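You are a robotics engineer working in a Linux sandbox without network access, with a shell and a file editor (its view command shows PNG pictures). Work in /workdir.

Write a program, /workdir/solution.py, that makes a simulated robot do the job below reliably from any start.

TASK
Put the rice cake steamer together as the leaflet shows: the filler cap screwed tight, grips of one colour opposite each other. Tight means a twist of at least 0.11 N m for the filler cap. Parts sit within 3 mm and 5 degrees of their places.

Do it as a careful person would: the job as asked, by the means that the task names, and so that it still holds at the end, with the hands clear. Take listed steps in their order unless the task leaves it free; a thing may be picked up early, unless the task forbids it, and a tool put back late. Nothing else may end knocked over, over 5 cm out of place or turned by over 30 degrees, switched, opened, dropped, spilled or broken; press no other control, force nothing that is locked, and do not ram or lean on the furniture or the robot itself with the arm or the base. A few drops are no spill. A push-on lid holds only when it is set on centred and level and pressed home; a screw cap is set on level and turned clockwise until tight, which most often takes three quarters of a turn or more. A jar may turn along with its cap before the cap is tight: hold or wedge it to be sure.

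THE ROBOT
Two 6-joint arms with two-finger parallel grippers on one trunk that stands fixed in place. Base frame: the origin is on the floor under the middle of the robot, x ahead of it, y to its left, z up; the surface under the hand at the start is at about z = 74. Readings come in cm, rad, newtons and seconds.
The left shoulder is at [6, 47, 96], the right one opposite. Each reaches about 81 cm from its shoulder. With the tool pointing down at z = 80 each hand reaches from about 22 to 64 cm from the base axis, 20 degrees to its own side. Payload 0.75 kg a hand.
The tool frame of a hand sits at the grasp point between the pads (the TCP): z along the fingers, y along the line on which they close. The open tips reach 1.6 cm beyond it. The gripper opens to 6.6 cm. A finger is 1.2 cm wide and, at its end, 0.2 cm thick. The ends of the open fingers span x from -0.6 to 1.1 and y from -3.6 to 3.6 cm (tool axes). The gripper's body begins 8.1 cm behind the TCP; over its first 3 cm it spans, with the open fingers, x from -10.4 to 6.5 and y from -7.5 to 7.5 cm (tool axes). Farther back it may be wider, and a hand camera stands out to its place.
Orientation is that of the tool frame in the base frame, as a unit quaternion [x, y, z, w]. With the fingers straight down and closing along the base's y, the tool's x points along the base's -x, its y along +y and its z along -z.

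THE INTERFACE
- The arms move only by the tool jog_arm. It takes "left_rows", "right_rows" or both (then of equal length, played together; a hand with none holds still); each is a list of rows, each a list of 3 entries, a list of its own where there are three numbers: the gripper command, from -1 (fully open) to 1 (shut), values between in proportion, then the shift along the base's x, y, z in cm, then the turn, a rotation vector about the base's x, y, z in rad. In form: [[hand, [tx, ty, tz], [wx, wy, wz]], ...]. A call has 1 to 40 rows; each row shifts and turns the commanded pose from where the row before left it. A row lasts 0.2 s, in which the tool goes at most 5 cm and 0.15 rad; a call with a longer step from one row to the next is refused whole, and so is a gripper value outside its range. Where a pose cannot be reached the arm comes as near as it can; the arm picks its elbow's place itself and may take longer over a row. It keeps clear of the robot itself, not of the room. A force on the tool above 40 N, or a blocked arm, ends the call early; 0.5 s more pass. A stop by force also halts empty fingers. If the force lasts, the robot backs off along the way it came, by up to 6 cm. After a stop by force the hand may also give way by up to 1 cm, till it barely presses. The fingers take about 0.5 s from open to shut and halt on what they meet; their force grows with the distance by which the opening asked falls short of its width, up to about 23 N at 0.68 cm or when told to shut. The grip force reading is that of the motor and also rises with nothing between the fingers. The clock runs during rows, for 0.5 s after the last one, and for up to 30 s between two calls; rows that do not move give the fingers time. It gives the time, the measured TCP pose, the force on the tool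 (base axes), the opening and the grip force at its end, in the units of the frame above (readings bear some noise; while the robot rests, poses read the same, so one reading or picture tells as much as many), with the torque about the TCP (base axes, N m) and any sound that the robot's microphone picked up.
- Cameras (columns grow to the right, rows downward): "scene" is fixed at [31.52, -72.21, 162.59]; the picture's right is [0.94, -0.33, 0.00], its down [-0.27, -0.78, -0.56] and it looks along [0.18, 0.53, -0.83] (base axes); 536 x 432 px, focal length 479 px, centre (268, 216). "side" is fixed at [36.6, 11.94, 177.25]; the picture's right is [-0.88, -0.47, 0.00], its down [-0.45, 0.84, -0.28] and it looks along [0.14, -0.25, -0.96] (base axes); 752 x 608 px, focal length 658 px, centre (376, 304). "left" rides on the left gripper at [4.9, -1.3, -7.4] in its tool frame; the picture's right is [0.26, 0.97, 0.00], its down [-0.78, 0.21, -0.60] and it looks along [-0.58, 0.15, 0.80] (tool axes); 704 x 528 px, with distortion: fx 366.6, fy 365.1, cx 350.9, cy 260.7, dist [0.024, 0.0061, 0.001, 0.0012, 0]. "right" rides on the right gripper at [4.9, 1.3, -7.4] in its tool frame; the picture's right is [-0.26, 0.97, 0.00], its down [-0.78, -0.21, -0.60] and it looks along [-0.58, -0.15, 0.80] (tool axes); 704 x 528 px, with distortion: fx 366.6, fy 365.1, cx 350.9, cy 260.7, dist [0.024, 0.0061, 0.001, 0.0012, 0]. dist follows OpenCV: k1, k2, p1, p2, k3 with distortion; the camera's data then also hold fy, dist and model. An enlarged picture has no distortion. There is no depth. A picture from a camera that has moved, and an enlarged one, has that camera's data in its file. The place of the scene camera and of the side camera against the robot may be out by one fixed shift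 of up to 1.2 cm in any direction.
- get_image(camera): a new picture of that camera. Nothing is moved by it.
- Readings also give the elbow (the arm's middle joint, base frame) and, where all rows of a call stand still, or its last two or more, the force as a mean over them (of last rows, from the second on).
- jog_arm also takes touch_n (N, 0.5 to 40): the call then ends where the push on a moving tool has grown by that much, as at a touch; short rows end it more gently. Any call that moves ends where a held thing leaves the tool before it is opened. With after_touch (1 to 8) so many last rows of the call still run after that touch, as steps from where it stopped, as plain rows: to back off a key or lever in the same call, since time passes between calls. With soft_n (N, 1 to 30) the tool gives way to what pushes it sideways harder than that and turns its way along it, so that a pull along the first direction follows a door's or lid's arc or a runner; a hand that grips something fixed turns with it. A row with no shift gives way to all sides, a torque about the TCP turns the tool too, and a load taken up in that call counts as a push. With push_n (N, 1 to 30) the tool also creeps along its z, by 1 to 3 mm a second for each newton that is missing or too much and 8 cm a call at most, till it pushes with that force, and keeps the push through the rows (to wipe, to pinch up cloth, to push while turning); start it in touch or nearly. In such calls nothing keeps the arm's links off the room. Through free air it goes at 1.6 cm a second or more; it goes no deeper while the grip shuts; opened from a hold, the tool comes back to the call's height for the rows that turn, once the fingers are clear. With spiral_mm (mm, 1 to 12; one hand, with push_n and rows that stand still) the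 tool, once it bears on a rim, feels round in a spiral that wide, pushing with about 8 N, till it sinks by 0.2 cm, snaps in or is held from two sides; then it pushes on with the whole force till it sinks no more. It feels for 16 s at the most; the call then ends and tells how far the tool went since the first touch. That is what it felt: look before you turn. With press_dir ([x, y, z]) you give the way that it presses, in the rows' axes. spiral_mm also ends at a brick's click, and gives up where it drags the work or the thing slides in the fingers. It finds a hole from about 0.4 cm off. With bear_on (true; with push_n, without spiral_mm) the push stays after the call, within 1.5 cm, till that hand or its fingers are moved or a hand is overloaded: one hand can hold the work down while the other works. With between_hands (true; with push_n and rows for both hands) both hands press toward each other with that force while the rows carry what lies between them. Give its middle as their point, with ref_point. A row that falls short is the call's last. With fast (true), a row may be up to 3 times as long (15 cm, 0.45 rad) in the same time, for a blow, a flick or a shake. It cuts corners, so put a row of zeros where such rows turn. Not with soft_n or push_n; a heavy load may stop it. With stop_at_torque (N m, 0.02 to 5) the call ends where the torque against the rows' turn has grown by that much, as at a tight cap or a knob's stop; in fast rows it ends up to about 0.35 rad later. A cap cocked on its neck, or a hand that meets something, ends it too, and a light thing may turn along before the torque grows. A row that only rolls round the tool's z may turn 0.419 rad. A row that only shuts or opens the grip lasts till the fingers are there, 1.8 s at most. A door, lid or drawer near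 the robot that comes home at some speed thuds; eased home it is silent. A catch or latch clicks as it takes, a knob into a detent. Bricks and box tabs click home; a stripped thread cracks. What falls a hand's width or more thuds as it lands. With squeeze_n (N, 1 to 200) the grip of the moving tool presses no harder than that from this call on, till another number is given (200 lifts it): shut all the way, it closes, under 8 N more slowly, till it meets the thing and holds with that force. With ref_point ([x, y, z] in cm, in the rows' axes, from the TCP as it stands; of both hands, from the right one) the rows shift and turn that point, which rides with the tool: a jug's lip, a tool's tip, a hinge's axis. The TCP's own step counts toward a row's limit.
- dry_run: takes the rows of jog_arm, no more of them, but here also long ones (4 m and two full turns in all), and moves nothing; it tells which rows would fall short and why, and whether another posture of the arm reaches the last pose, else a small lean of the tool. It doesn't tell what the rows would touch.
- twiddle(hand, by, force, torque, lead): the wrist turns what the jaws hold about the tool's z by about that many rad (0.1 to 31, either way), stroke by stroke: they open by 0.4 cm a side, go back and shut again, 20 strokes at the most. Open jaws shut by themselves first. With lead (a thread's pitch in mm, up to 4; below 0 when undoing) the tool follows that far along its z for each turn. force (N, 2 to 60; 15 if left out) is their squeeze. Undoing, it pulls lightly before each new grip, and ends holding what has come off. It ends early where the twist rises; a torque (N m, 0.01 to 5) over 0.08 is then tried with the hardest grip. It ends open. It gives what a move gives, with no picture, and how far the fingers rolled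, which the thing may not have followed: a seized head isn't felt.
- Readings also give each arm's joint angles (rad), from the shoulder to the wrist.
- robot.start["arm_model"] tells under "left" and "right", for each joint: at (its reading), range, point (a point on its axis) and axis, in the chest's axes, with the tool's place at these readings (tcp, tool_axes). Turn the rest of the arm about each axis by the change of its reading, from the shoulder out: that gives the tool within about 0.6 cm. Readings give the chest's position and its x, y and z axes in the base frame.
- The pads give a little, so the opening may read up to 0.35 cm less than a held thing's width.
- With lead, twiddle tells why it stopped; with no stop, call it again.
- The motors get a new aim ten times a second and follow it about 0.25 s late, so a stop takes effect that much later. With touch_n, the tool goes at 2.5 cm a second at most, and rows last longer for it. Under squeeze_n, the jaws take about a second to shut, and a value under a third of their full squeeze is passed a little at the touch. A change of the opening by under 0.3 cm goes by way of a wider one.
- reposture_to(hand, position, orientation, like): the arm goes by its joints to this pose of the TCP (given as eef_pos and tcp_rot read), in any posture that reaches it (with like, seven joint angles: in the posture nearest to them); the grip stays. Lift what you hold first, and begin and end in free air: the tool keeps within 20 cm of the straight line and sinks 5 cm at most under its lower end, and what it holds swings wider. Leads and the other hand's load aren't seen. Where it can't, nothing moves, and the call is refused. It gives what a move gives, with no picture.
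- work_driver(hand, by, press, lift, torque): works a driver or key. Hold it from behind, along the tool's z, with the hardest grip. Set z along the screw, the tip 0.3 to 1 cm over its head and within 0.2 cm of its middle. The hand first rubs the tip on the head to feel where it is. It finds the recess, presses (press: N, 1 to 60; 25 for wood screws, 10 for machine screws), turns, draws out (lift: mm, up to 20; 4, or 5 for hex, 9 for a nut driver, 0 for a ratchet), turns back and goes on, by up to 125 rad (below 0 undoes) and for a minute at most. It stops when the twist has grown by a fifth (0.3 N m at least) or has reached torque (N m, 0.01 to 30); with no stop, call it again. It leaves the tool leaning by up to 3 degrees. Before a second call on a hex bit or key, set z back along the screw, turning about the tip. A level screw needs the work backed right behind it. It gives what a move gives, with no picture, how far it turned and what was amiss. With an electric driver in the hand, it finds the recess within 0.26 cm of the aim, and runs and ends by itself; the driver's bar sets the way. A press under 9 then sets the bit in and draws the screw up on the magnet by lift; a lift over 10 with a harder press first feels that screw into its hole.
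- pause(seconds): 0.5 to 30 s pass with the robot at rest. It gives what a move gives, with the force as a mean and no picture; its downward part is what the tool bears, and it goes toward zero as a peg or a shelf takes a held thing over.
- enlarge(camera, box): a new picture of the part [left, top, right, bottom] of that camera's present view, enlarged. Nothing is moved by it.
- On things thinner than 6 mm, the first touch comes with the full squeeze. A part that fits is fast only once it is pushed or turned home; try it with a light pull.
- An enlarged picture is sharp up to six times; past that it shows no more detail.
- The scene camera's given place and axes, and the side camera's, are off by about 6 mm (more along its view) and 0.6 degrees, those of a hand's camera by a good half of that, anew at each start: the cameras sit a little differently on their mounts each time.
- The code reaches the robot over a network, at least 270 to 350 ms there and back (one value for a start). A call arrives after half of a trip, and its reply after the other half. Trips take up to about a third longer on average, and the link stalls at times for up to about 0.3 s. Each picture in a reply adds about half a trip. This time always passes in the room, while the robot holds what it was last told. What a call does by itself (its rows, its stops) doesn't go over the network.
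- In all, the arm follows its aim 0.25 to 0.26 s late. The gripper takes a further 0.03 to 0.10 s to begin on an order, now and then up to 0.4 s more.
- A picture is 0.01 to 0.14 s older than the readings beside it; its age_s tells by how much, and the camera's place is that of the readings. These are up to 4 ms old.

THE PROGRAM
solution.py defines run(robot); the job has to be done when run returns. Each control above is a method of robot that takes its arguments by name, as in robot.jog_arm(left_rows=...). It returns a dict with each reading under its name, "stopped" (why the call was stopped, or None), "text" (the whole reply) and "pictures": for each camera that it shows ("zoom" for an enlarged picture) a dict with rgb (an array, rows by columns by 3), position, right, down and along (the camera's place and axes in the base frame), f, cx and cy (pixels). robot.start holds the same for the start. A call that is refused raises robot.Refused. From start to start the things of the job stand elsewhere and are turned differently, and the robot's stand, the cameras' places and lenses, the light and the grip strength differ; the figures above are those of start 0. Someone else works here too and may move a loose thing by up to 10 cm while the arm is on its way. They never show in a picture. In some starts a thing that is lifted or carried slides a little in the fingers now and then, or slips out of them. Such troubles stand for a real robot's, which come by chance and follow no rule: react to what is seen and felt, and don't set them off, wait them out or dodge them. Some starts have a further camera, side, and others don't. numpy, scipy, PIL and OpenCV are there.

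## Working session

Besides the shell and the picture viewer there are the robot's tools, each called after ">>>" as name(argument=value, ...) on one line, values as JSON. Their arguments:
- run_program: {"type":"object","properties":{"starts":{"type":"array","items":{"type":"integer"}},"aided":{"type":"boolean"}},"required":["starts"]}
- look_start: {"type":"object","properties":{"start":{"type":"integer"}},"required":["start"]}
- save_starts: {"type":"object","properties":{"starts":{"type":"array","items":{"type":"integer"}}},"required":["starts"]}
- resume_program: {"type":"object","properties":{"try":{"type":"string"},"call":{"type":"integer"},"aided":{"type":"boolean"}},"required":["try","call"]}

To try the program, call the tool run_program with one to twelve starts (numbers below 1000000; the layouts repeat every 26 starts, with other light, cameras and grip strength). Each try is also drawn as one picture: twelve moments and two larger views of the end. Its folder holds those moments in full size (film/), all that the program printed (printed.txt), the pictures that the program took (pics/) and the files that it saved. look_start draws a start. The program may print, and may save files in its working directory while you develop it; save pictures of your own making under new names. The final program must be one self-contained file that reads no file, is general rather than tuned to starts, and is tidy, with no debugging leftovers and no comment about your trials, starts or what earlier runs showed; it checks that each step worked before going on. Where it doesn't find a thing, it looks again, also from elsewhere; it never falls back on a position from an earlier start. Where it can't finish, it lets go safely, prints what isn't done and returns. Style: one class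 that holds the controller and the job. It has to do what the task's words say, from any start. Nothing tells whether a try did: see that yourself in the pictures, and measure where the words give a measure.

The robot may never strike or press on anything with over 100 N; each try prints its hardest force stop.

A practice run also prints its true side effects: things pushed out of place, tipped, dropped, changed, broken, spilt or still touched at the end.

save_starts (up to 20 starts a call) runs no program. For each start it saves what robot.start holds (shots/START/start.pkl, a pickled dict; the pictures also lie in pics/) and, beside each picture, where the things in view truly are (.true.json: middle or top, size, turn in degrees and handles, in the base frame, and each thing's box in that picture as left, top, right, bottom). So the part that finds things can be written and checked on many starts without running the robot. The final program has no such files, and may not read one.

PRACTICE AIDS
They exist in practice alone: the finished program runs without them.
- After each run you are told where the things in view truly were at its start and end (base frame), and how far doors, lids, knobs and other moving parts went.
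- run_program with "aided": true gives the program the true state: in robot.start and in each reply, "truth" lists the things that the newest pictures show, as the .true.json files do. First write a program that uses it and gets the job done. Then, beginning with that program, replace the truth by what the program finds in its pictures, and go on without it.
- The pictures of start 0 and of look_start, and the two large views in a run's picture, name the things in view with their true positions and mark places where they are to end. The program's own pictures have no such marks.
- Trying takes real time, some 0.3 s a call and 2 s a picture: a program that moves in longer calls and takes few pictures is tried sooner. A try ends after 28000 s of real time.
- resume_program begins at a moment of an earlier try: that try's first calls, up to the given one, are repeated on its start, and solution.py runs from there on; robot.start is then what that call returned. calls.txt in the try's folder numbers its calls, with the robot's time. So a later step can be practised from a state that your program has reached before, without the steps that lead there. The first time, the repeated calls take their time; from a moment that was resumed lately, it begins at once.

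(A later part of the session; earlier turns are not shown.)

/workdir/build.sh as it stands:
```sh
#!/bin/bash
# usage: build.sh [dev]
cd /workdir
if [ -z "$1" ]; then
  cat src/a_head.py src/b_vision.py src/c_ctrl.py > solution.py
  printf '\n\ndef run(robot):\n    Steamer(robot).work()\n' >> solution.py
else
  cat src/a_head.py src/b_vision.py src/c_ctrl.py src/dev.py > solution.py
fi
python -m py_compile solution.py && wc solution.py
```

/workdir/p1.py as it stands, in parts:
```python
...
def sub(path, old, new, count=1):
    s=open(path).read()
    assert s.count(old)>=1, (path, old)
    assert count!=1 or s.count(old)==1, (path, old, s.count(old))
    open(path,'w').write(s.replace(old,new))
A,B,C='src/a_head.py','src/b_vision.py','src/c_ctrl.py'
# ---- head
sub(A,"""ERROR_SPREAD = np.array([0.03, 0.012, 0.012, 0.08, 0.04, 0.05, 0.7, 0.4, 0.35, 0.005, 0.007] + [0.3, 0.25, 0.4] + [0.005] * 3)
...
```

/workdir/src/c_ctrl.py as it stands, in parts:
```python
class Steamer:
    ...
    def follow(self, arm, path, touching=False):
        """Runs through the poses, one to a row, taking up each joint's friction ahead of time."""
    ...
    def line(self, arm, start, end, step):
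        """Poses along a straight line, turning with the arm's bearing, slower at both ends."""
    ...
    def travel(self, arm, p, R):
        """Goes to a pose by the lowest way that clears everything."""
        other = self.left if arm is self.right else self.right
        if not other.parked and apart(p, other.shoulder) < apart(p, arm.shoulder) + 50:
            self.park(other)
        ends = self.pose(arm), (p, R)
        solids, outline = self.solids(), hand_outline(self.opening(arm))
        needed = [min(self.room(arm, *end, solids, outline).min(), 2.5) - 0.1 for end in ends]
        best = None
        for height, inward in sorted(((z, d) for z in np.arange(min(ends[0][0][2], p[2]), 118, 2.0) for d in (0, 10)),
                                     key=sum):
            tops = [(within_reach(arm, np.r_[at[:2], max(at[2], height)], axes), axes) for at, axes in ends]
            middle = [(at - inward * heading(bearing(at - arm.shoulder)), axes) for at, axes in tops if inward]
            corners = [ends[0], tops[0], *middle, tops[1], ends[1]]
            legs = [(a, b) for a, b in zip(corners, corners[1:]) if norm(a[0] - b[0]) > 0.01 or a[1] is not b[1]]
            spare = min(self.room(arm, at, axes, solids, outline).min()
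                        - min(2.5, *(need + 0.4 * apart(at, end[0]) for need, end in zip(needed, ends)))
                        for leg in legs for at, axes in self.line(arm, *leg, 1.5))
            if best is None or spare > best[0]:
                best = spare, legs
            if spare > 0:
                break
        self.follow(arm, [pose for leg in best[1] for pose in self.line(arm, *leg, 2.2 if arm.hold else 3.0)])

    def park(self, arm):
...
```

```bash
cd /workdir && sed -n 420,990p src/c_ctrl.py
```

```text
                      (self.plan_hop(thing, max(apart(thing.p, self.right.shoulder) - 4, 58)) for thing in things),
                      (self.plan_install(thing, seat) for thing in things if thing.tried))
        return next(filter(None, moves), None)

    def book(self, move):
        """Enters a move into the map."""
        move.thing.p, move.thing.tried = move.foot, []
        if move.thing is self.pot:
            next(filter(None, self.routes)).pop(0)
        else:
            move.thing.axes = turn(2, bearing(move.thing.axes[:, 0]) + move.final - move.azimuth)
        self.set_seat(move.thing, move.seat)

    # ------------------------------------------------------------ looking

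    def look(self, arm):
        picture = self.robot.get_image(camera=arm.name)['pictures'][arm.name]
        arm.view = make_view(arm, picture, self.opening(arm))
        arm.q = arm.view.q
        return arm.view

    def viewpoint(self, arm, thing, poses):
        """Of the tool poses, the best to see a thing from, past the fingers and what they hold; early ones win ties."""
        solids, outline = self.solids(thing), hand_outline(self.opening(arm))
        around, marks = self.solids(), marks_of(thing)
        places = thing.p + np.vstack([0 * UP, ring(0.6, 0, 4)])
        best = None
        for rank, (p, R) in enumerate(poses):
            p = within_reach(arm, p, R)
            view = altered(arm.view, eye=p + R @ arm.mount[0], axes=R @ arm.mount[1])
            seen = match(view, marks, places, thing.axes, 0.3, 6, solids)[1].mean()
            merit = min(seen, 0.9) - 0.004 * rank - max(1.2 - self.room(arm, p, R, around, outline).min(), 0)
            if best is None or merit > best[0]:
                best = merit, p, R
        return best[1:]

    def locate(self, view, thing, within):
        """Measures a thing that stands near its known place; false if it is not there."""
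        pose = measure(view, thing, within, self.solids(thing), *freedom(thing))
        if pose.share < (0.45 if pose.score > 0.35 else 0.7) or pose.seen < 0.2:
            return False
        thing.p, thing.axes = pose.p, pose.axes
        self.restack()
        return True

    def confirm(self, arm, thing, within):
        """Looks at a thing from where the hand is; a thing that is not there has to be searched for."""
        if not self.locate(self.look(arm), thing, within):
            thing.lost = True
            raise RuntimeError(f'the {thing.kind} is not where it was')

    def overlook(self, arm, place, views):
        """Pictures of a place from poses given as (how far short of it, height, swing, tilt)."""
        arm.grip, azimuth = -1.0, bearing(place - arm.shoulder)
        for back, height, swing, tilt in views:
            R = orient(azimuth + swing, tilt)
            p = np.r_[(place - back * heading(azimuth))[:2], height]
            self.travel(arm, within_reach(arm, p + 1.5 * heading(azimuth), R) - 1.5 * heading(azimuth), R)
            yield self.look(arm)

    def sweep(self):
        """Pictures of the whole table from both hands, each time from somewhat other poses."""
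        views, shift = [], self.sweeps % 3
        self.sweeps += 1
        for arm in self.arms:
            inward = -np.sign(arm.shoulder[1])
            arm.grip = -1.0
            for reach, height, *angles in np.add(SURVEY, shift * np.array(SURVEY_SHIFT)):
                angle, swing, tilt = np.radians(angles) * [inward, inward, 1]
                if arm is self.right or angles[0] > 0:
                    p, R = np.r_[(arm.shoulder + reach * heading(angle))[:2], height], orient(angle + swing, tilt)
                    self.travel(arm, within_reach(arm, p, R), R)
                    views.append(self.look(arm))
            arm.balance = white_balance([view for view in views if view.arm is arm])
        return views

    def survey(self):
        """Finds all parts and the table's edges, and calibrates both arms on what they see."""
        for arm in self.arms:
            set_errors(arm, 0 * ERROR_SPREAD)
        views, sightings = self.sweep(), []
        for kind, colour, _ in PARTS:
            sort, places = make_thing(kind, colour, None), starting_places(kind)
            for view in views if SHAPES[kind].radius < 5 else ():
                for found in detect(view, sort, places[apart(places, view.eye) < 62], 0.72 if kind == 'seal' else 0.55):
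                    sightings += sightings_of(view, sort, found.p) if found.seen > 0.8 else []
        calibrate(self.arms, views, [s for s in sightings if s.label.startswith(('cap', 'grip'))], (6, 4, 3, 2))
        if calibrate(self.arms, views, sightings, (2, 1, 0.5, 0.3, 0.2)) > 0.35:
            raise RuntimeError('the views of the table do not agree')
        self.things = []
        for kind, colour, count in PARTS:
            places, solids = starting_places(kind), self.solids()
            clear = (apart(places[:, None], solids) - solids[:, 3]).min(1) > SHAPES[kind].radius - 0.6
            places = find(views, make_thing(kind, colour, None), places[clear], count, solids)
            if len(places) < count:
                raise RuntimeError(f'only {len(places)} of {count} found: {colour or ""} {kind}')
            self.things += [make_thing(kind, colour, p) for p in places]
        self.pot, self.guard, self.lid = (next(t for t in self.things if t.kind == k) for k in ('pot', 'guard', 'lid'))
        overview = list(views)
        for arm, disc in ((self.right, self.guard), (self.left, self.lid)):
            views += self.overlook(arm, disc.p, CLOSE_UPS)
            views += self.overlook(arm, self.pot.p, CLOSE_UPS[:1])
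        self.refine(views)
        self.map_table(overview)

    def refine(self, views):
        """Calibrates on the parts' outlines, and places each part by the view that shows it best."""
        sightings, best = [], []
        for thing in self.things:
            solids, shown = self.solids(thing), []
            for view in views:
                if apart(thing.p, view.eye) < 55 and match(
                        view, marks_of(thing, False), thing.p[None], thing.axes, 0.3, solids=solids)[1][0] > 0.7:
                    pose = measure(view, thing, 1.2, solids, rise=0.5)
                    if pose.share > 0.65 and pose.score > 0.4:
                        sightings += sightings_of(view, thing, pose.p, pose.axes)
                        shown.append((pose.share * pose.seen / norm(pose.p - view.eye), view))
            best.append(max(shown, key=lambda entry: entry[0], default=(0, None))[1])
        calibrate(self.arms, views, sightings, (0.5, 0.3, 0.15, 0.08))
        for thing, view in zip(self.things, best):
            if view:
                self.locate(view, thing, 1.2)

    def map_table(self, views):
        """The table's usable corners, and the rack and the wall as fixed solids."""
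        low = np.min([t.p[:2] - SHAPES[t.kind].radius for t in self.things], 0)
        high = np.max([t.p[:2] + SHAPES[t.kind].radius for t in self.things], 0)
        x, y, _ = np.eye(3)
        along_x, along_y = np.arange(2, 24.0)[:, None] * x, np.arange(0, high[1] - low[1])[:, None] * y
        corner = np.r_[low, TABLE]
        front = low[0] - min(table_edge(views, corner, -x, along_y), 8)
        left = high[1] + table_edge(views, np.r_[low[0], high[1], TABLE], y, along_x)
        right = max(low[1] - min(table_edge(views, corner, -y, along_x), 25), min(left - TABLE_WIDTH, low[1]))
        self.table = np.array([[front, right], [max(self.pot.p[0] + SHAPES['pot'].radius + 2, LEAFLET_EDGE), left]])
        pegs = np.array(sorted((t.p for t in self.things if t.kind == 'tube'), key=lambda p: p[1]))
        overhang = (pegs[-1] - pegs[0]) / 12
        board = np.linspace(pegs[0] - overhang, pegs[-1] + overhang, 8)
        self.fixtures = ([(p[0], p[1], -9, 3.0, TABLE + RACK_BOARD) for p in board]
                         + [(p[0], p[1], -9, 0.95, PEG_TOP) for p in pegs] + [(55, left + 500, -9, 500, 200)])

    def search(self, thing):
        """Finds a lost thing again: in its seat, around its last place, or on the whole table."""
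        seat = self.next_seat()
        at_seat = thing.kind == seat.kind and not thing.seat and apart(thing.p, self.foot_of(seat)) < 2.5
        if at_seat:
            self.find_in_seat(thing, seat, 0.5)
        arm = min(self.arms, key=lambda arm: apart(thing.p, arm.shoulder))
        solids = self.solids(self.pot, *self.placed()) if thing is self.pot or thing.seat else self.solids()
        for scope in (16, 40, 160):
            if not thing.lost:
                return
            views = list(self.overlook(arm, thing.p, OVERLOOKS)) if scope < 100 else self.sweep()
            places = resting_places(thing, solids, np.maximum(thing.p[:2] - scope, self.table[0]),
                                    np.minimum(thing.p[:2] + scope, (FIELD[1][0], self.table[1, 1])))
            pose = recognise(views, thing, places, solids)
            if pose:
                thing.tried = thing.tried if apart(pose.p, thing.p) < 3 else []
                thing.p, thing.axes, thing.lost = pose.p, pose.axes, False
                self.restack()
            arm = self.right
        if thing.lost and at_seat:
            self.find_in_seat(thing, seat, 0.3)  # it is nowhere else, so a fainter likeness will do
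        if thing.lost:
            raise LookupError(f'the {thing.kind} is nowhere to be seen')

    def find_in_seat(self, thing, seat, least):
        if self.inspect(self.right, thing, seat, least) and thing.kind == 'cap':
            self.set_seat(thing, None)  # only the twist tells whether it is tight

    # ------------------------------------------------------------ handling

    def held_pose(self, arm, foot, azimuth):
        """The tool pose that has the held part upright with its foot at foot."""
        R = orient(azimuth, arm.hold.tilt)
        R = rot(np.cross(R @ arm.hold.axes[:, 2], UP)) @ R
        return foot - R @ arm.hold.foot, R

    def lose_hold(self, arm):
        thing = arm.hold.thing
        thing.p, thing.lost = np.r_[self.held_foot(arm)[:2], TABLE], True
        arm.hold = None
        raise RuntimeError(f'the {thing.kind} has left the fingers')

    def check_hold(self, arm):
        """Measures how the part sits in the fingers. Gives the picture, with the part masked."""
        view, hold = self.look(arm), arm.hold
        pose = measure_held(view, hold.thing, hold)
        hold.sure = pose.share > 0.45
        if hold.sure:
            hold.foot, hold.axes = view.R.T @ (pose.p - view.p), view.R.T @ pose.axes
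        shape = SHAPES[hold.thing.kind]
        outline = np.vstack([ring(shape.radius, z, 24) for z in (0, shape.height if shape.radius < 5 else 1)])
        cover(view, project(view, view.p + (hold.foot + outline @ hold.axes.T) @ view.R.T), 4)
        return view

    def held_lean(self, arm):
        """How far the held part is seen to lean; endless if it is not seen well."""
        view = self.check_hold(arm)
        return lean_of(altered(arm.hold, axes=view.R @ arm.hold.axes)) if arm.hold.sure else np.inf

    def over(self, plan, height):
        """The tool pose so high over the plan's grasp."""
        return grasp_pose(plan.thing.kind, plan.thing.p + height * UP, plan.azimuth, plan.tilt, plan.thing.axes[:, 2])

    def grasp(self, plan):
        """Closes the fingers on a thing that the hand is over."""
        arm, thing, shape = plan.arm, plan.thing, SHAPES[plan.thing.kind]
        arm.grip = 1 - 2 * (shape.width + PLAY_TO_TAKE) / FULL_OPENING
        self.glide(arm, *self.over(plan, hover(thing)), 1.2)
        self.confirm(arm, thing, 0.8)
        p, R = self.over(plan, 0.0)
        self.glide(arm, p + 0.9 * UP, R, 0.8)
        reached = self.steer(arm, 0 * UP, p, 0.45, 0.18)
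        if reached:
            self.set_fingers(arm, 0)
        if not reached or not -0.45 < self.opening(arm) - shape.width < (1.1 if thing.kind == 'lid' else 0.25):
            thing.lost = True
            raise RuntimeError(f'the fingers missed the {thing.kind}')

    def pick(self, plan):
        arm, thing, start = plan.arm, plan.thing, plan.thing.p
        thing.tried.append((arm.name, plan.tilt))
        p, R = self.over(plan, hover(thing) + 3)
        arm.grip = -1.0
        self.travel(arm, within_reach(arm, p - 3 * R[:, 2], R), R)
        self.confirm(arm, thing, 3.0)
        if apart(thing.p, start) > 1.2:
            thing.tried.pop()
            raise RuntimeError(f'the {thing.kind} has moved')
        self.grasp(plan)
        p, R = self.pose(arm)
        axes = R.T @ thing.axes
        squared = rot(np.cross(axes[:, 2], axes[:, 2] * [1, 0, 1]))  # the jaws line the part up
        arm.hold = Record(thing=thing, tilt=plan.tilt, azimuth=plan.azimuth, foot=R.T @ (thing.p - p) * [1, 0, 1],
                          axes=squared @ axes, sure=False,
                          origin=altered(plan, foot=thing.p, final=plan.azimuth, seat=None))
        self.lift_clear(arm)
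        self.check_hold(arm)

    def lift_clear(self, arm):
        """Lifts the held part straight off what it stands on or in; one that lies, so that it can be stood up."""
        foot, around, shape = self.held_foot(arm), self.solids(), SHAPES[arm.hold.thing.kind]
        around = around[apart(around, foot) < around[:, 3] + shape.radius - 0.3]
        swing = shape.tip * lying(altered(arm.hold, axes=self.pose(arm)[1] @ arm.hold.axes))
        height = max(around[:, 4].max(initial=0) + 1.2, foot[2] + 2.5) + swing
        for _ in range(2):  # the arm first sags under the load
            if self.held_foot(arm)[2] < height - 0.6:
                self.rise(arm, height - self.held_foot(arm)[2], 0.7)

    def let_go(self, arm):
        """Eases the push on the held part, so that the hand does not drop, and opens the fingers."""
        (p, R), arm.hold = arm.aim, None
        self.infer_aim(arm)
        self.jog(arm, [(arm.aim[0] - p, rotvec(arm.aim[1] @ R.T))])
        self.set_fingers(arm, self.opening(arm) + 0.15 + PLAY_TO_LEAVE)

    def put_down(self, plan):
        arm, thing = plan.arm, plan.arm.hold.thing
        shape = SHAPES[thing.kind]
        self.travel(arm, *self.held_pose(arm, plan.foot + 2.5 * UP, plan.final))
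        self.check_hold(arm)
        self.glide(arm, *self.held_pose(arm, plan.foot + 0.8 * UP, plan.final), 0.8)
        self.steer(arm, arm.hold.foot, plan.foot - 0.05 * UP, 0.4)
        self.let_go(arm)
        self.book(plan)
        self.rise(arm, min(shape.height - shape.tip, 3) + 3)
        self.set_fingers(arm, FULL_OPENING)
        thing.lost = not self.locate(self.look(arm), thing, 1.5)

    def drag(self, plan):
        arm, start, goal = plan.arm, self.pot.p, plan.foot
        if not self.locate(next(self.overlook(arm, start, OVERLOOKS)), self.pot, 3.0):
            self.pot.lost = True
        if self.pot.lost or apart(self.pot.p, start) > 1.5:
            raise RuntimeError('the pot has moved')
        plan = self.plan_drag(goal) or plan
        arm, ((p, R), end) = plan.arm, plan.poses
        arm.grip = 1.0
        self.travel(arm, within_reach(arm, p + (HOOK_DEPTH + 3) * UP, R), R)
        self.glide(arm, p, R, 0.8)
        self.glide(arm, *end, 0.9, touching=True)
        self.book(plan)
        self.glide(arm, end[0] - 1.8 * plan.way, end[1])
        self.rise(arm, HOOK_DEPTH + 3)
        if not self.locate(next(self.overlook(arm, goal, OVERLOOKS)), self.pot, 4.0):
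            self.pot.lost = True

    # ------------------------------------------------------------ the job

    def lay_out_seats(self):
        """The leaflet's steps in order. A seat lies on a base; a part enters it so far above its foot."""
        def seat(kind, base, offset, entry, colour=None):
            return Record(kind=kind, colour=colour, base=base, offset=offset, entry=entry, part=None)

        pot, nozzle, feet = SHAPES['pot'].height, SHAPES['nozzle'].height, ring(NOZZLE_CIRCLE, LID_PLATE, 4)
        ring_height = SHAPES['seal'].height
        self.seats = [seat('guard', self.pot, LEDGE * UP, pot - LEDGE),
                      seat('lid', self.pot, (pot - SPIGOT) * UP, SPIGOT),
                      seat('cap', self.lid, FLANGE_TOP * UP, NECK_TOP - FLANGE_TOP)]
        self.seats += [seat('seal', self.lid, foot, nozzle) for foot in feet]
        self.seats += [seat('tube', self.lid, foot + ring_height * UP, nozzle - ring_height) for foot in feet]
        self.seats += [seat('grip', self.lid, foot + ring_height * UP, SHAPES['tube'].height, colour)
                       for foot, colour in zip(feet, ('green', 'purple') * 2)]

    def foot_of(self, seat):
        return seat.base.p + seat.base.axes @ seat.offset

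    def placed(self):
        return [seat.part for seat in self.seats if seat.part]

    def set_seat(self, thing, seat):
        """Enters into the map in which seat a thing is, if in any."""
        if thing.seat:
            thing.seat.part = None
        if seat:
            seat.part, thing.p, thing.axes = thing, self.foot_of(seat), turn(2, bearing(thing.axes[:, 0]))
        thing.seat = seat
        self.lid.load = sum(part.seat.base is self.lid for part in self.placed())
        self.restack()

    def restack(self):
        """Moves the parts that are in place along with the pot or the lid."""
        if self.seats and self.lid.seat:
            self.pot.p = np.r_[self.lid.p[:2], TABLE]
        for thing in self.placed():
            thing.p = self.foot_of(thing.seat)

    def guide_of(self, seat):
        """What a small part is lowered onto."""
        foot = self.foot_of(seat)
        if seat.kind == 'grip':
            return min((t for t in self.placed() if t.kind == 'tube'), key=lambda t: apart(t.p, foot))
        return make_thing('neck' if seat.kind == 'cap' else 'nozzle', None, np.r_[foot[:2], self.lid.p[2] + LID_PLATE])

    def sight_pot(self, plan):
        """Measures the pot from just above the pose in which a disc will go in."""
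        arm = plan.arm
        p, R = grasp_pose('guard', self.pot.p + 18 * UP, plan.final, plan.tilt)
        arm.grip = -1.0
        self.travel(arm, within_reach(arm, p - 3 * heading(plan.final), R), R)
        self.confirm(arm, self.pot, 2.0)

    def sight_guide(self, arm, seat, azimuth):
        """Measures the top of the nozzle, neck or tube in one picture with the held part."""
        guide = self.guide_of(seat)
        top = guide.p + SHAPES[guide.kind].height * UP
        lean, least = (0.03, 0.45) if guide.kind == 'tube' else (0.0, 0.6)
        out, side = heading(azimuth), heading(azimuth + np.pi / 2)
        shifts = [z * UP + x * out + y * side for z in (2.5, 4, 6) for x in (1.5, 0, 3, -2) for y in (0, 3, -3)]
        poses = [self.held_pose(arm, top + shift, azimuth) for shift in shifts]
        for _ in range(2):
            p, R = self.viewpoint(arm, guide, poses)
            self.travel(arm, p, R)
            view = self.check_hold(arm)
            for within, more in ((0.45, 0.0), (1.5, 0.1)):
                pose = measure(view, guide, within, self.solids(guide), lean=lean)
                if pose.score > 0.35 and pose.share > least + more and pose.seen > 0.4 + more:
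                    return pose.p + SHAPES[guide.kind].height * pose.axes[:, 2]
            poses = [other for other in poses if apart(other[0], p) > 2.5]
        self.lid.lost = True
        raise RuntimeError(f'the {guide.kind} is not where it was')

    def enter(self, arm, seat, azimuth):
        """Brings the held part's foot just into its seat; false if it catches."""
        if seat.base is self.lid:
            mouth = self.sight_guide(arm, seat, azimuth)
        else:
            mouth = self.foot_of(seat) + seat.entry * UP
            self.travel(arm, *self.held_pose(arm, mouth + 3 * UP, azimuth))
            self.check_hold(arm)
        self.glide(arm, *self.held_pose(arm, mouth + 2.1 * UP, azimuth), 0.8)
        self.glide(arm, *self.held_pose(arm, mouth + 1.4 * UP, azimuth), 0.35)
        if self.held_lean(arm) > 0.05 or apart(self.held_foot(arm), mouth) > 0.8:
            return False
        if not self.steer(arm, arm.hold.foot, mouth + 0.35 * UP, 0.3, 0.12):
            return False
        goal = mouth - (CAP_START + 0.15 if seat.kind == 'cap' else 1.0) * UP
        for _ in range(3):
            if self.held_foot(arm)[2] > goal[2] + 0.25 and self.borne(arm) < 8:
                self.wiggle(arm, goal)
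        if seat.kind == 'cap':
            return True  # the thread holds from here on: a lifted cap would take the lid along
        lean = self.held_lean(arm)
        return lean < 0.15 and mouth[2] - self.held_foot(arm)[2] > max(SHAPES[seat.kind].radius * lean + 0.25, 0.55)

    def insert(self, plan, azimuth):
        """Takes a part and brings it down to its seat, or the cap to the start of its thread."""
        arm, thing, seat = plan.arm, plan.thing, plan.seat
        if seat.base is self.pot:
            self.sight_pot(plan)
        self.pick(plan)
        for _ in range(3):
            if self.enter(arm, seat, azimuth):
                break
            self.rise(arm, 2.5, 0.6)
        else:
            raise RuntimeError(f'the {thing.kind} does not go in')
        p, R = self.pose(arm)
        thing.p = self.held_foot(arm)
        goal = np.r_[(self.foot_of(seat) if thing.kind == 'grip' else thing.p)[:2], plan.foot[2]]
        if thing.p[2] > goal[2] + 1.0:
            self.glide(arm, p + goal - thing.p + 0.6 * UP, R, 0.5, touching=True)
        if thing.kind != 'cap':
            self.steer(arm, arm.hold.foot, goal + 0.05 * UP, 0.4)

    def turn_cap(self, arm):
        """One stroke clockwise; true if the cap is tight. Pressing on it keeps the lid from turning along."""
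        def twist():
            return -self.reading(arm.name)[1][:, 2] @ self.state[arm.name + '_torque']

        def roll(step, rows):
            return [(0 * UP, step * arm.aim[1][:, 2])] * rows

        self.jog(arm, roll((STROKE - arm.q[5]) / 40, 40), push_n=CAP_PUSH, stop_at_torque=0.12)
        if not self.state['stopped'] and twist() < TIGHT_TWIST:
            return False
        twists = []
        for _ in range(3):
            self.jog(arm, roll(0.04, 4) + [STILL] * 2, push_n=CAP_PUSH)
            twists.append(twist())
        return np.median(twists) > TIGHT_TWIST

    def screw_on(self, plan):
        """Sets the cap on the neck, unless it is there, and turns it, taking hold anew till it is tight."""
        arm, cap = plan.arm, plan.thing
        wound = altered(plan, azimuth=bearing(self.lid.p - arm.shoulder) + STROKE + arm.offsets[5])
        if apart(cap.p, self.lid.p) > 2.5:
            self.insert(plan, wound.azimuth)
        else:
            self.travel(arm, *self.over(wound, 5.0))
            self.grasp(wound)
        arm.hold = None
        for _ in range(7):
            tight = self.turn_cap(arm)
            self.lid.p = np.r_[self.pose(arm)[0][:2], self.lid.p[2]]  # the pot may slide under the hand
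            self.restack()
            if tight:
                return
            cap.p = np.r_[self.lid.p[:2], max(cap.p[2] - PITCH * STROKE / np.pi, plan.foot[2])]
            self.let_go(arm)
            self.rise(arm, hover(cap) + 1)
            self.grasp(wound)
        raise RuntimeError('the cap does not get tight')

    def install(self, plan):
        arm, thing = plan.arm, plan.thing
        if thing.kind == 'cap':
            self.screw_on(plan)
        else:
            self.insert(plan, plan.final)
        self.let_go(arm)
        self.book(plan)
        top = self.solids()[apart(self.solids(), thing.p) < 7, 4].max()
        self.rise(arm, top + 3 - self.pose(arm)[0][2])
        if not self.inspect(arm, thing, plan.seat):
            raise RuntimeError(f'the {thing.kind} does not sit in its place')

    def inspect(self, arm, thing, seat, least=0.5):
        """Whether a part is seen to sit in the seat. If it is not, it counts as loose, or as lost."""
        self.set_seat(thing, seat)
        azimuth, thing.lost = bearing(thing.p - arm.shoulder), False
        poses = [(np.r_[(thing.p - back * heading(azimuth + swing))[:2], z], orient(azimuth + swing))
                 for z in (thing.p[2] + 11, 100) for back in (6, 10, 14) for swing in (0, 0.6, -0.6, 1.2, -1.2, 2, -2)]
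        self.set_fingers(arm, FULL_OPENING)
        self.look(arm)
        misfit = None
        for _ in range(3):
            p, R = self.viewpoint(arm, thing, poses)
            self.travel(arm, p, R)
            view = self.look(arm)
            if thing is not self.lid and not self.locate(view, seat.base, 1.0):
                self.locate(view, seat.base, 3.0)
            pose = measure_seated(view, thing, seat.entry, self.solids(thing))
            if pose.share > least and pose.sits:
                if thing is self.lid:
                    self.locate(view, thing, 1.0)
                return True
            if pose.share > least:
                misfit = pose
            poses = [other for other in poses if apart(other[0], p) > 5]
        self.set_seat(thing, None)
        thing.lost = misfit is None
        if misfit:
            thing.p, thing.axes = misfit.p, misfit.axes
        return False

    def next_seat(self):
        """The first open step; among like ones the farthest, so that no hand reaches over a tall part."""
        waiting = [seat for seat in self.seats if not seat.part]
        return max((seat for seat in waiting if seat.kind == waiting[0].kind),
                   key=lambda seat: apart(self.foot_of(seat), self.right.shoulder), default=None)

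    def advance(self):
        """Does the next thing that the state of the table calls for."""
        if not self.seats:
            self.survey()
            return self.lay_out_seats()
        for thing in self.things:
            if thing.lost:
                return self.search(thing)
        move = self.routes and self.next_move()
        if not move:
            self.choose_routes()
            move = self.next_move()
        if not move:
            raise LookupError(f'the {self.next_seat().kind} cannot be brought to its place')
        if move.thing is self.pot:
            self.drag(move)
        elif move.seat:
            self.install(move)
        else:
            self.pick(move)
            self.put_down(move)

    def set_aside(self, arm):
        """Puts what a hand holds down on the table."""
        thing, solids, plans = arm.hold.thing, self.solids(), []
        for spot in self.spots_for(thing):
            if not spot.blockers and len(plans) < 20:
                there = make_thing(thing.kind, None, spot.foot)
                cost, final = self.best_azimuth(arm, there, arm.hold.tilt, solids, 4.0, PLAY_TO_LEAVE)
                if cost < np.inf:
                    plans.append(altered(spot, cost=spot.cost + cost, arm=arm, thing=thing, final=final,
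                                         azimuth=arm.hold.azimuth))
        self.lift_clear(arm)
        self.put_down(cheapest(plans) or arm.hold.origin)

    def free_hand(self, arm):
        """Frees a hand after a setback. A part that has entered its seat stays there."""
        for _ in range(2):
            if arm.hold:
                seat, foot = self.next_seat(), self.held_foot(arm)
                if apart(foot, self.foot_of(seat)) > 0.8 or foot[2] > self.foot_of(seat)[2] + seat.entry + 0.1:
                    self.attempt(self.set_aside, arm)
        if arm.hold:
            arm.hold.thing.p, arm.hold.thing.lost = self.held_foot(arm), True
            arm.hold = None
        if not arm.parked:
            self.set_fingers(arm, max(self.opening(arm) + 1.5, 4.5))
            self.rise(arm, 4.0)

    def attempt(self, action, *arguments):
        """Whether the action went through without a setback."""
        try:
            action(*arguments)
        except (RuntimeError, ValueError, self.robot.Refused) as setback:
            print(f'Setback: {setback}')
            return False
        return True

    def work(self):
        setbacks = 0
        try:
            for _ in range(150):
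                done = len(self.placed())
                if setbacks > 8 or (self.seats and not self.next_seat()):
                    break
                if not self.attempt(self.advance):
                    setbacks += 1
                    for arm in self.arms:
                        self.attempt(self.free_hand, arm)
                elif len(self.placed()) > done:
                    setbacks = 0
        except LookupError as reason:
            print(f'Cannot go on: {reason}')
        for arm in self.arms:
            if arm.hold:
                self.attempt(self.free_hand, arm)
            self.attempt(self.park, arm)
        undone = [seat.kind for seat in self.seats if not seat.part] if self.seats else ['everything']
        print('Not done: ' + ', '.join(undone) if undone else 'The steamer is put together.')
```

```bash
cd /workdir && sed -n 44,180p src/c_ctrl.py; cat e6.py; echo ------; cat e7.py; echo -----; cat res.py
```

```text
    def opening(self, arm):
        return self.state[arm.name + '_opening']

    def infer_aim(self, arm):
        """The commanded pose that goes with the readings and the friction taken up."""
        sag, band = droop(arm.ideal, arm.q)
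        arm.aim = forward(arm.ideal, arm.q - sag + arm.lag * band)

    def jog(self, arm, steps, **options):
        """Plays (shift, twist) steps. Only a stop that the options ask for is no setback."""
        rows = [[arm.grip, list(map(float, shift)), list(map(float, twist))] for shift, twist in steps]
        arm.parked = False
        for first in range(0, len(rows), 40):
            self.state = self.robot.jog_arm(**{arm.name + '_rows': rows[first:first + 40]}, **options)
            arm.q = inverse(arm.ideal, *self.reading(arm.name))
            if self.state['stopped'] or options:
                arm.lag = np.zeros(6)
                self.infer_aim(arm)
            if arm.hold and self.opening(arm) < SHAPES[arm.hold.thing.kind].width - 1.2:
                self.lose_hold(arm)
            if self.state['stopped'] and not options:
                raise RuntimeError(f"the {arm.name} arm was stopped: {self.state['stopped']}")

    def follow(self, arm, path, touching=False):
        """Runs through the poses, one to a row, taking up each joint's friction ahead of time."""
        steps, aim, joints, lag, turned = [], arm.aim, arm.q, arm.lag, arm.q
        for p, R in path:
            wanted = inverse(arm, p, R)
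            moves = abs(wanted - joints) > 0.0006
            way = np.where(moves, np.sign(wanted - joints), lag)
            turned = np.where(way * lag < 0, joints, turned)
            lag, joints = way, np.where(moves, wanted, joints)
            sag, band = droop(arm.ideal, joints)
            command = joints - sag + lag * band
            p, R = forward(arm.ideal, command)
            shift, twist = p - aim[0], rotvec(R @ aim[1].T)
            parts = int(max(norm(shift) / 4.9, norm(twist) / 0.147)) + 1
            steps += [(shift / parts, twist / parts)] * parts
            aim = p, R
        self.jog(arm, steps + [STILL])
        if touching:
            arm.aim, arm.lag = aim, lag
        else:
            travelled = (arm.q - turned) * lag > 0.004
            arm.lag = np.where(travelled, np.sign(lag), np.clip((command + sag - arm.q) / band, -1, 1))
            self.infer_aim(arm)

    def line(self, arm, start, end, step):
        """Poses along a straight line, turning with the arm's bearing, slower at both ends."""
        (p0, R0), (p1, R1) = start, end
        swings = [bearing(turn(2, -bearing(p - arm.shoulder) - np.pi / 2) @ R[:, 1]) for p, R in (start, end)]
        lean0, lean1 = (turn(2, -bearing(p - arm.shoulder) - swing) @ R for (p, R), swing in zip((start, end), swings))
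        twist = rotvec(lean1 @ lean0.T)
        angle = abs(swings[1] - swings[0]) + norm(twist)
        count = int(max(norm(p1 - p0) / step, angle / 0.11, norm(rotvec(R1 @ R0.T)) / 0.11)) + 1
        weights = np.r_[0.5, np.ones(count - 1), 0.5] if count > 2 else np.ones(count)
        poses = []
        for share in np.cumsum(weights) / weights.sum():
            p = p0 + share * (p1 - p0)
            R = turn(2, bearing(p - arm.shoulder) + np.interp(share, (0, 1), swings)) @ rot(share * twist) @ lean0
            poses.append((within_reach(arm, p, R), R))
        return poses

    def glide(self, arm, p, R, step=1.0, touching=False):
        self.follow(arm, self.line(arm, self.pose(arm), (p, R), step), touching)

    def rise(self, arm, by, step=1.0):
        p, R = self.pose(arm)
        self.glide(arm, p + by * UP, R, step)

    def steer(self, arm, offset, goal, step=0.3, within=np.inf):
        """Lowers a point that rides with the tool onto goal, in steps corrected from the readings.

        Shoulder and elbow have much play, so they never turn back; the wrist makes up for them.
        False if something holds the tool up short of it.
        """
        def miss():
            p, R = self.pose(arm)
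            return np.r_[goal - p - R @ offset, rotvec(axes @ R.T)]

        axes, band, slope = self.pose(arm)[1], droop(arm.ideal, arm.q)[1], jacobian(arm, arm.q, offset)
        sinks = np.linalg.solve(slope, np.r_[-UP, 0 * UP]) * HEAVY_JOINTS
        bounds = np.where(sinks > 0, 0, -np.inf), np.where(sinks < 0, 0, np.inf)
        weights, owed, spare = np.array([1, 1, 1, 3, 3, 1.0]), 0.0, 3
        for _ in range(40):
            wanted, before = miss(), arm.q
            if wanted[2] > -0.08 and (not spare or norm(wanted[:2]) < within):
                return True
            spare -= wanted[2] > -0.08
            wanted[:3] = np.clip(wanted[:3], [-0.4, -0.4, -step], [0.4, 0.4, 0.0])
            change = optimize.lsq_linear(weights[:, None] * slope, weights * wanted, bounds, method='bvls').x
            light = ~HEAVY_JOINTS & (abs(change) * norm(weights[:, None] * slope, axis=0) > 0.02)
            change = change * (light | HEAVY_JOINTS) + 0.8 * light * (np.sign(change) - arm.lag) * band
            p, R = forward(arm.ideal, inverse(arm.ideal, *arm.aim) + change)
            self.jog(arm, [((p - arm.aim[0]) / 2, rotvec(R @ arm.aim[1].T) / 2)] * 2 + [STILL])
            moved = arm.q - before
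            arm.lag = np.where((moved * change > 0) & (abs(moved) > 0.001), np.sign(change),
                               np.clip(arm.lag + (change - moved) / band, -1, 1))
            arm.aim, owed = (p, R), max(owed + slope[2] @ moved - wanted[2], 0.0)
            if self.borne(arm) > np.interp(owed, (0.1, 0.4), (14.0, 6.5)):
                break
        return miss()[2] > -0.35

    def wiggle(self, arm, goal):
        """Lowers the held part toward goal while the wrist circles, so that it slips off a rim that it meets."""
        band, slope = droop(arm.ideal, arm.q)[1], jacobian(arm, arm.q, arm.hold.foot)
        way, wrist = goal - self.held_foot(arm), slice(3, 5)
        start, sink = inverse(arm.ideal, *arm.aim), np.linalg.solve(slope, np.r_[way, 0 * UP])
        start[wrist] -= (arm.lag * band)[wrist]
        circle = ring(1.0, 0, 6)[:, :2] * (WIGGLE / norm(slope[:2, wrist], axis=0) + band[wrist])
        circles = max(round(-way[2] / SINK_PER_CIRCLE), 2)
        joints = np.linspace(start, start + sink, 6 * circles + 1)
        joints[:-1, wrist] += np.tile(circle, (circles, 1))
        aims = [arm.aim] + [forward(arm.ideal, q) for q in joints]
        self.jog(arm, [(b[0] - a[0], rotvec(b[1] @ a[1].T)) for a, b in zip(aims, aims[1:])] + [STILL])
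        arm.aim, arm.lag[wrist] = aims[-1], 0

    def travel(self, arm, p, R):
        """Goes to a pose by the lowest way that clears everything."""
        other = self.left if arm is self.right else self.right
        if not other.parked and apart(p, other.shoulder) < apart(p, arm.shoulder) + 50:
            self.park(other)
        ends = self.pose(arm), (p, R)
        solids, outline = self.solids(), hand_outline(self.opening(arm))
        needed = [min(self.room(arm, *end, solids, outline).min(), 2.5) - 0.1 for end in ends]
        best = None
        for height, inward in sorted(((z, d) for z in np.arange(min(ends[0][0][2], p[2]), 118, 2.0) for d in (0, 10)),
                                     key=sum):
            tops = [(within_reach(arm, np.r_[at[:2], max(at[2], height)], axes), axes) for at, axes in ends]
            middle = [(at - inward * heading(bearing(at - arm.shoulder)), axes) for at, axes in tops if inward]
            corners = [ends[0], tops[0], *middle, tops[1], ends[1]]
            legs = [(a, b) for a, b in zip(corners, corners[1:]) if norm(a[0] - b[0]) > 0.01 or a[1] is not b[1]]
            spare = min(self.room(arm, at, axes, solids, outline).min()
                        - min(2.5, *(need + 0.4 * apart(at, end[0]) for need, end in zip(needed, ends)))
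                        for leg in legs for at, axes in self.line(arm, *leg, 1.5))
            if best is None or spare > best[0]:
                best = spare, legs
def EXPERIMENT(s):
    s.attempt(s.advance)
    for arm in s.arms: s.attempt(s.free_hand,arm) if arm.hold else None
------
def EXPERIMENT(s):
    move=s.next_move(); s.pick(move); arm=move.arm
    s.rise(arm,4.0,0.7); s.log('high',V(s.held_foot(arm)),s.state[arm.name+'_contact_force'])
    for k in range(6):
        p,R=s.pose(arm)
        s.attempt(s.glide,arm,p-1.2*heading(bearing(p-arm.shoulder)),R,1.2)
        s.log('in',V(s.held_foot(arm)),'bend %.2f'%(arm.q[2]+arm.rise-np.pi/2),s.state[arm.name+'_contact_force'])
    s.attempt(s.put_down,move)
-----
# res.py RUN CALL [experiment.py]: builds a solution.py that goes on from a snapshot
import sys,pickle,base64,zlib,os
os.system('./build.sh dev')
S=pickle.load(open(f'runs/{sys.argv[1]}/snaps.pkl','rb')); n=int(sys.argv[2])
with open('solution.py','a') as f:
    f.write(f'\nSNAP=({n},{base64.b64encode(zlib.compress(S[n]))!r})\n')
    if len(sys.argv)>3: f.write(open(sys.argv[3]).read())
```

```bash
cd /workdir && cp -r src src_old10 && python - <<'E'
exec(open('p1.py').read().split('# ---- head')[0])
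sub(C,"""        self.follow(arm, [pose for leg in best[1] for pose in self.line(arm, *leg, 2.2 if arm.hold else 3.0)])
""","""        step = (1.2 if arm.hold.thing.kind == 'lid' else 2.2) if arm.hold else 3.0  # the lid is heavy
        self.follow(arm, [pose for leg in best[1] for pose in self.line(arm, *leg, step)])
""")
E
python res.py 025_start618 188 e6.py; ls runs | tail -30
```

```text
  1915  12497 102019 solution.py
022_start524
022_start525
022_start526
022_start529
022_start530
022_start531
022_start532
022_start533
022_start534
022_start535
022_start536
022_start537
023_start525
023_start526
024_start526
025_start616
025_start617
025_start618
025_start619
025_start620
025_start621
025_start622
025_start623
025_start624
025_start625
025_start626
025_start627
026_start618
027_start616
028_start618
```

>>> resume_program(try="025_start618", call=188, aided=true)

```text
start 618: the program ran to its end; ended at 483 s after 31 calls; force stops 0; side effects: none; picture: runs/029_start618/film.png
truly, at the start (base frame, cm): steamer pot middle [62.0, -14.6, 78.2], turned -178.0 degrees; splash guard middle [59.3, -49.5, 75.3], turned -178.0 degrees; steamer lid middle [70.2, 16.0, 76.9], turned -176.0 degrees; rubber seal middle [39.5, 11.9, 74.6], turned -20.0 degrees; bamboo tube middle [37.4, -40.9, 81.2], turned -86.0 degrees; woven grip middle [43.6, 26.7, 76.7], turned 51.0 degrees; rubber seal middle [46.9, -13.6, 74.6], turned 66.0 degrees; bamboo tube middle [37.8, -46.9, 81.2], turned -86.0 degrees; woven grip middle [47.5, 0.9, 76.7], turned 153.0 degrees; rubber seal middle [48.4, -29.3, 74.6], turned 175.0 degrees; bamboo tube middle [38.2, -52.9, 81.2], turned -86.0 degrees; woven grip middle [39.8, 19.2, 76.7], turned 162.0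 degrees; rubber seal middle [46.1, -22.0, 74.6], turned -101.0 degrees; bamboo tube middle [38.7, -58.9, 81.2], turned -86.0 degrees; woven grip middle [48.5, 36.5, 76.7], turned 154.0 degrees; filler cap middle [66.1, -33.0, 74.9], turned -116.0 degrees
truly, at the end (base frame, cm): steamer pot middle [52.7, -33.7, 78.2], turned -178.0 degrees; splash guard middle [52.8, -33.8, 79.9], turned -156.0 degrees; steamer lid middle [37.4, -2.3, 76.9], turned 139.0 degrees; rubber seal middle [39.5, 11.9, 74.6], turned -20.0 degrees; bamboo tube middle [37.4, -40.9, 81.2], turned -86.0 degrees; woven grip middle [43.6, 26.7, 76.7], turned 51.0 degrees; rubber seal middle [46.9, -13.6, 74.6], turned 66.0 degrees; bamboo tube middle [37.8, -46.9, 81.2], turned -86.0 degrees; woven grip middle [60.4, -49.6, 76.7], turned 101.0 degrees; rubber seal middle [38.3, -25.7, 74.6], turned -173.0 degrees; bamboo tube middle [38.2, -52.9, 81.2], turned -86.0 degrees; woven grip middle [39.8, 19.2, 76.7], turned 162.0 degrees; rubber seal middle [46.1, -22.0, 74.6], turned -101.0 degrees; bamboo tube middle [38.7, -58.9, 81.2], turned -86.0 degrees; woven grip middle [48.5, 36.5, 76.7], turned 154.0 degrees; filler cap middle [38.2, -17.7, 74.9], turned -86.0 degrees
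```

```bash
cd /workdir && tail -12 runs/029_start618/log.txt; python res.py 025_start616 186 e6.py
```

```text
424 -- call 188
424 HOP left lid (70.18 16.04 74.00) > (37.26 -2.53 74.00) tilt 44 swing -12 -24 effort 9.2
433   #1 see confirm lid (70.18 15.97 74.00) chg (0.00 -0.07 0.00) err (-0.02 -0.03 0.00) lean 0.0/0.0 sh 0.68 n 88 sc 0.48 seen 0.47
436   #2 see confirm lid (70.20 15.97 74.00) chg (0.02 0.00 0.00) err (0.00 -0.03 0.00) lean 0.0/0.0 sh 0.62 n 93 sc 0.62 seen 0.69
445   steer True from (0.09 -0.02 0.91) to (-0.04 -0.10 -0.06) 6s rot 0.8 F [-3.3, 2.4, 2.0] 
450   #3 held pick lid (69.96 16.01 76.66) chg (0.16 -0.09 0.11) err (0.10 -0.05 0.06) lean 1.6/1.0 sh 0.62 n 30 
450   open 2.34
459   #4 held put_down lid (37.28 -2.66 76.81) chg (-0.01 -0.06 -0.01) err (-0.01 -0.08 0.11) lean 1.5/2.0 sh 0.65 n 32 
475   steer True from (0.18 0.14 0.82) to (-0.01 -0.00 0.17) 14s rot 1.5 F [-3.1, 1.3, 7.9] true (37.40 -2.30 74.00) tilt 0.0
482   #5 see put_down lid (37.36 -2.40 74.00) chg (0.10 0.14 0.00) err (-0.04 -0.10 0.00) lean 0.0/0.0 sh 0.75 n 82 sc 0.60 seen 0.43
482 END real 64
  1915  12497 102019 solution.py
```

>>> resume_program(try="025_start616", call=186, aided=true)

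```text
start 616: the program ran to its end; ended at 477 s after 33 calls; force stops 1, the hardest at 40 N; side effects: none; picture: runs/030_start616/film.png
truly, at the start (base frame, cm): steamer pot middle [59.9, 19.8, 78.2], turned -92.0 degrees; splash guard middle [68.8, -15.7, 75.3], turned -114.0 degrees; steamer lid middle [55.4, 41.3, 76.9], turned -179.0 degrees; rubber seal middle [34.3, 23.3, 74.6], turned -54.0 degrees; bamboo tube middle [41.5, -2.9, 81.2], turned -82.0 degrees; woven grip middle [70.2, 38.8, 76.7], turned 87.0 degrees; rubber seal middle [45.2, 20.8, 74.6], turned -64.0 degrees; bamboo tube middle [42.4, -8.8, 81.2], turned -82.0 degrees; woven grip middle [37.1, 56.1, 76.7], turned -57.0 degrees; rubber seal middle [37.8, 14.8, 74.6], turned 11.0 degrees; bamboo tube middle [43.3, -14.8, 81.2], turned -82.0 degrees; woven grip middle [49.3, 57.6, 76.7], turned -88.0 degrees; rubber seal middle [42.0, 4.6, 74.6], turned -86.0 degrees; bamboo tube middle [44.1, -20.7, 81.2], turned -82.0 degrees; woven grip middle [34.8, 67.1, 76.7], turned 0.0 degrees; filler cap middle [33.5, -18.7, 74.9], turned 133.0 degrees
truly, at the end (base frame, cm): steamer pot middle [52.5, -36.2, 78.2], turned -97.0 degrees; splash guard middle [52.6, -36.2, 79.9], turned -164.0 degrees; steamer lid middle [59.6, -15.5, 76.9], turned 168.0 degrees; rubber seal middle [34.3, 23.3, 74.6], turned -54.0 degrees; bamboo tube middle [41.5, -2.9, 81.2], turned -82.0 degrees; woven grip middle [70.2, 38.8, 76.7], turned 87.0 degrees; rubber seal middle [45.2, 20.8, 74.6], turned -64.0 degrees; bamboo tube middle [42.4, -8.8, 81.2], turned -82.0 degrees; woven grip middle [37.1, 56.1, 76.7], turned -57.0 degrees; rubber seal middle [37.8, 14.8, 74.6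], turned 11.0 degrees; bamboo tube middle [43.3, -14.8, 81.2], turned -82.0 degrees; woven grip middle [49.3, 57.6, 76.7], turned -88.0 degrees; rubber seal middle [42.0, 4.6, 74.6], turned -86.0 degrees; bamboo tube middle [44.1, -20.7, 81.2], turned -82.0 degrees; woven grip middle [34.8, 67.1, 76.7], turned 0.0 degrees; filler cap middle [33.5, -18.7, 74.9], turned 133.0 degrees
Setback: the right arm was stopped: stopped in row 3 (right hand): the force on the tool passed its limit at 40 N (the readings are from after the stop); the commanded pose is now the measured one
```

```bash
cd /workdir && cat runs/030_start616/log.txt; sed -n '185,225p' runs/030_start616/calls.txt | cut -c1-400; cat g6.py
```

```text
416 -- call 186
419   #1 see confirm pot (52.63 -36.20 74.00) chg (0.04 -0.04 0.00) err (0.13 0.00 0.05) lean 0.0/0.0 sh 0.96 n 144 sc 0.89 seen 0.54
419 INSTALL right lid (55.92 0.70 74.00) > (52.59 -36.16 81.50) tilt 28 swing 0 0 effort 7.7
429   #2 see confirm lid (56.00 0.74 74.00) chg (0.08 0.04 0.00) err (0.20 0.04 0.00) lean 0.0/0.0 sh 0.90 n 150 sc 0.78 seen 0.65
432   #3 see confirm lid (56.05 0.79 74.00) chg (0.05 0.05 0.00) err (0.25 0.09 0.00) lean 0.0/0.0 sh 0.77 n 90 sc 0.72 seen 0.67
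438   steer True from (-0.09 -0.21 0.61) to (-0.02 -0.01 -0.11) 3s rot 0.6 F [-10.2, -11.8, 2.3] 
443   #4 held pick lid (55.23 0.13 74.85) chg (0.12 -0.06 0.09) err (0.24 0.03 0.05) lean 3.0/3.0 sh 0.79 n 77 
443   open 2.36
446   jog right STOP stopped in row 3 (right hand): the force on the tool passed its limit at 40 N (the reading roll 0.06 (54.84 -0.20 78.40) F [-9.4, -9.3, -1.1] tau -0.02 open 2.36
446 SETBACK RuntimeError('the right arm was stopped: stopped in row 3 (right hand): the force on the tool passed its limit at 40 N (the readings are from after the stop); the commanded pose is now the measured one') []
454   #5 held put_down lid (59.72 -15.52 76.40) chg (0.22 0.12 -0.02) err (0.15 -0.03 0.09) lean 4.1/4.0 sh 0.86 n 64 
465   steer True from (0.04 -0.00 0.84) to (0.07 0.07 0.07) 9s rot 0.3 F [3.0, 4.0, 3.7] true (59.60 -15.40 74.00) tilt 0.0
473   #6 see put_down lid (59.78 -15.53 74.00) chg (-0.04 -0.03 0.00) err (0.18 -0.03 0.00) lean 0.0/0.0 sh 0.78 n 126 sc 0.79 seen 0.69
477 END real 75
185 416.2 s jog_arm
186 416.6 s get_image
187 419.4 s jog_arm
188 419.9 s get_image
189 425.1 s jog_arm
190 428.9 s jog_arm
191 429.3 s get_image
192 432.1 s jog_arm
193 432.4 s get_image
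194 434.5 s jog_arm
195 436.0 s jog_arm
196 437.5 s jog_arm
197 438.7 s jog_arm
198 440.8 s jog_arm
199 442.6 s jog_arm
200 442.9 s get_image
201 445.8 s jog_arm
202 447.9 s jog_arm
203 449.2 s jog_arm
204 454.1 s jog_arm
205 454.4 s get_image
206 456.6 s jog_arm
207 458.0 s jog_arm
208 459.5 s jog_arm
209 460.9 s jog_arm
210 462.4 s jog_arm
211 463.9 s jog_arm
212 465.3 s jog_arm
213 466.3 s jog_arm
214 468.7 s jog_arm
215 471.4 s jog_arm
216 472.7 s jog_arm
217 473.0 s get_image
218 474.4 s jog_arm
219 476.6 s jog_arm
exec(open('/workdir/rv.py').read().split("if __name__")[0])
d,t0,t1=sys.argv[1],float(sys.argv[2]),float(sys.argv[3])
R=Run(d)
for r in R.D['trace']:
    if t0<r['t']<t1:
        a=Record(**R.D['ideal'][r['arm']]); q=r['q']; print(r['t'],r['arm'],r['who'],'end',r['pose'][0],'q',q,'aim before',r['aim'][0],'lag before',r['lag'],r['F'])
        p,Rm=r['aim']
        for s in r['steps'][:8]:
            p=p+s[0]; Rm=rot(s[1])@Rm; q=inverse(a,p,Rm); print('      ',s[0],p,np.round(q,3).tolist())
```

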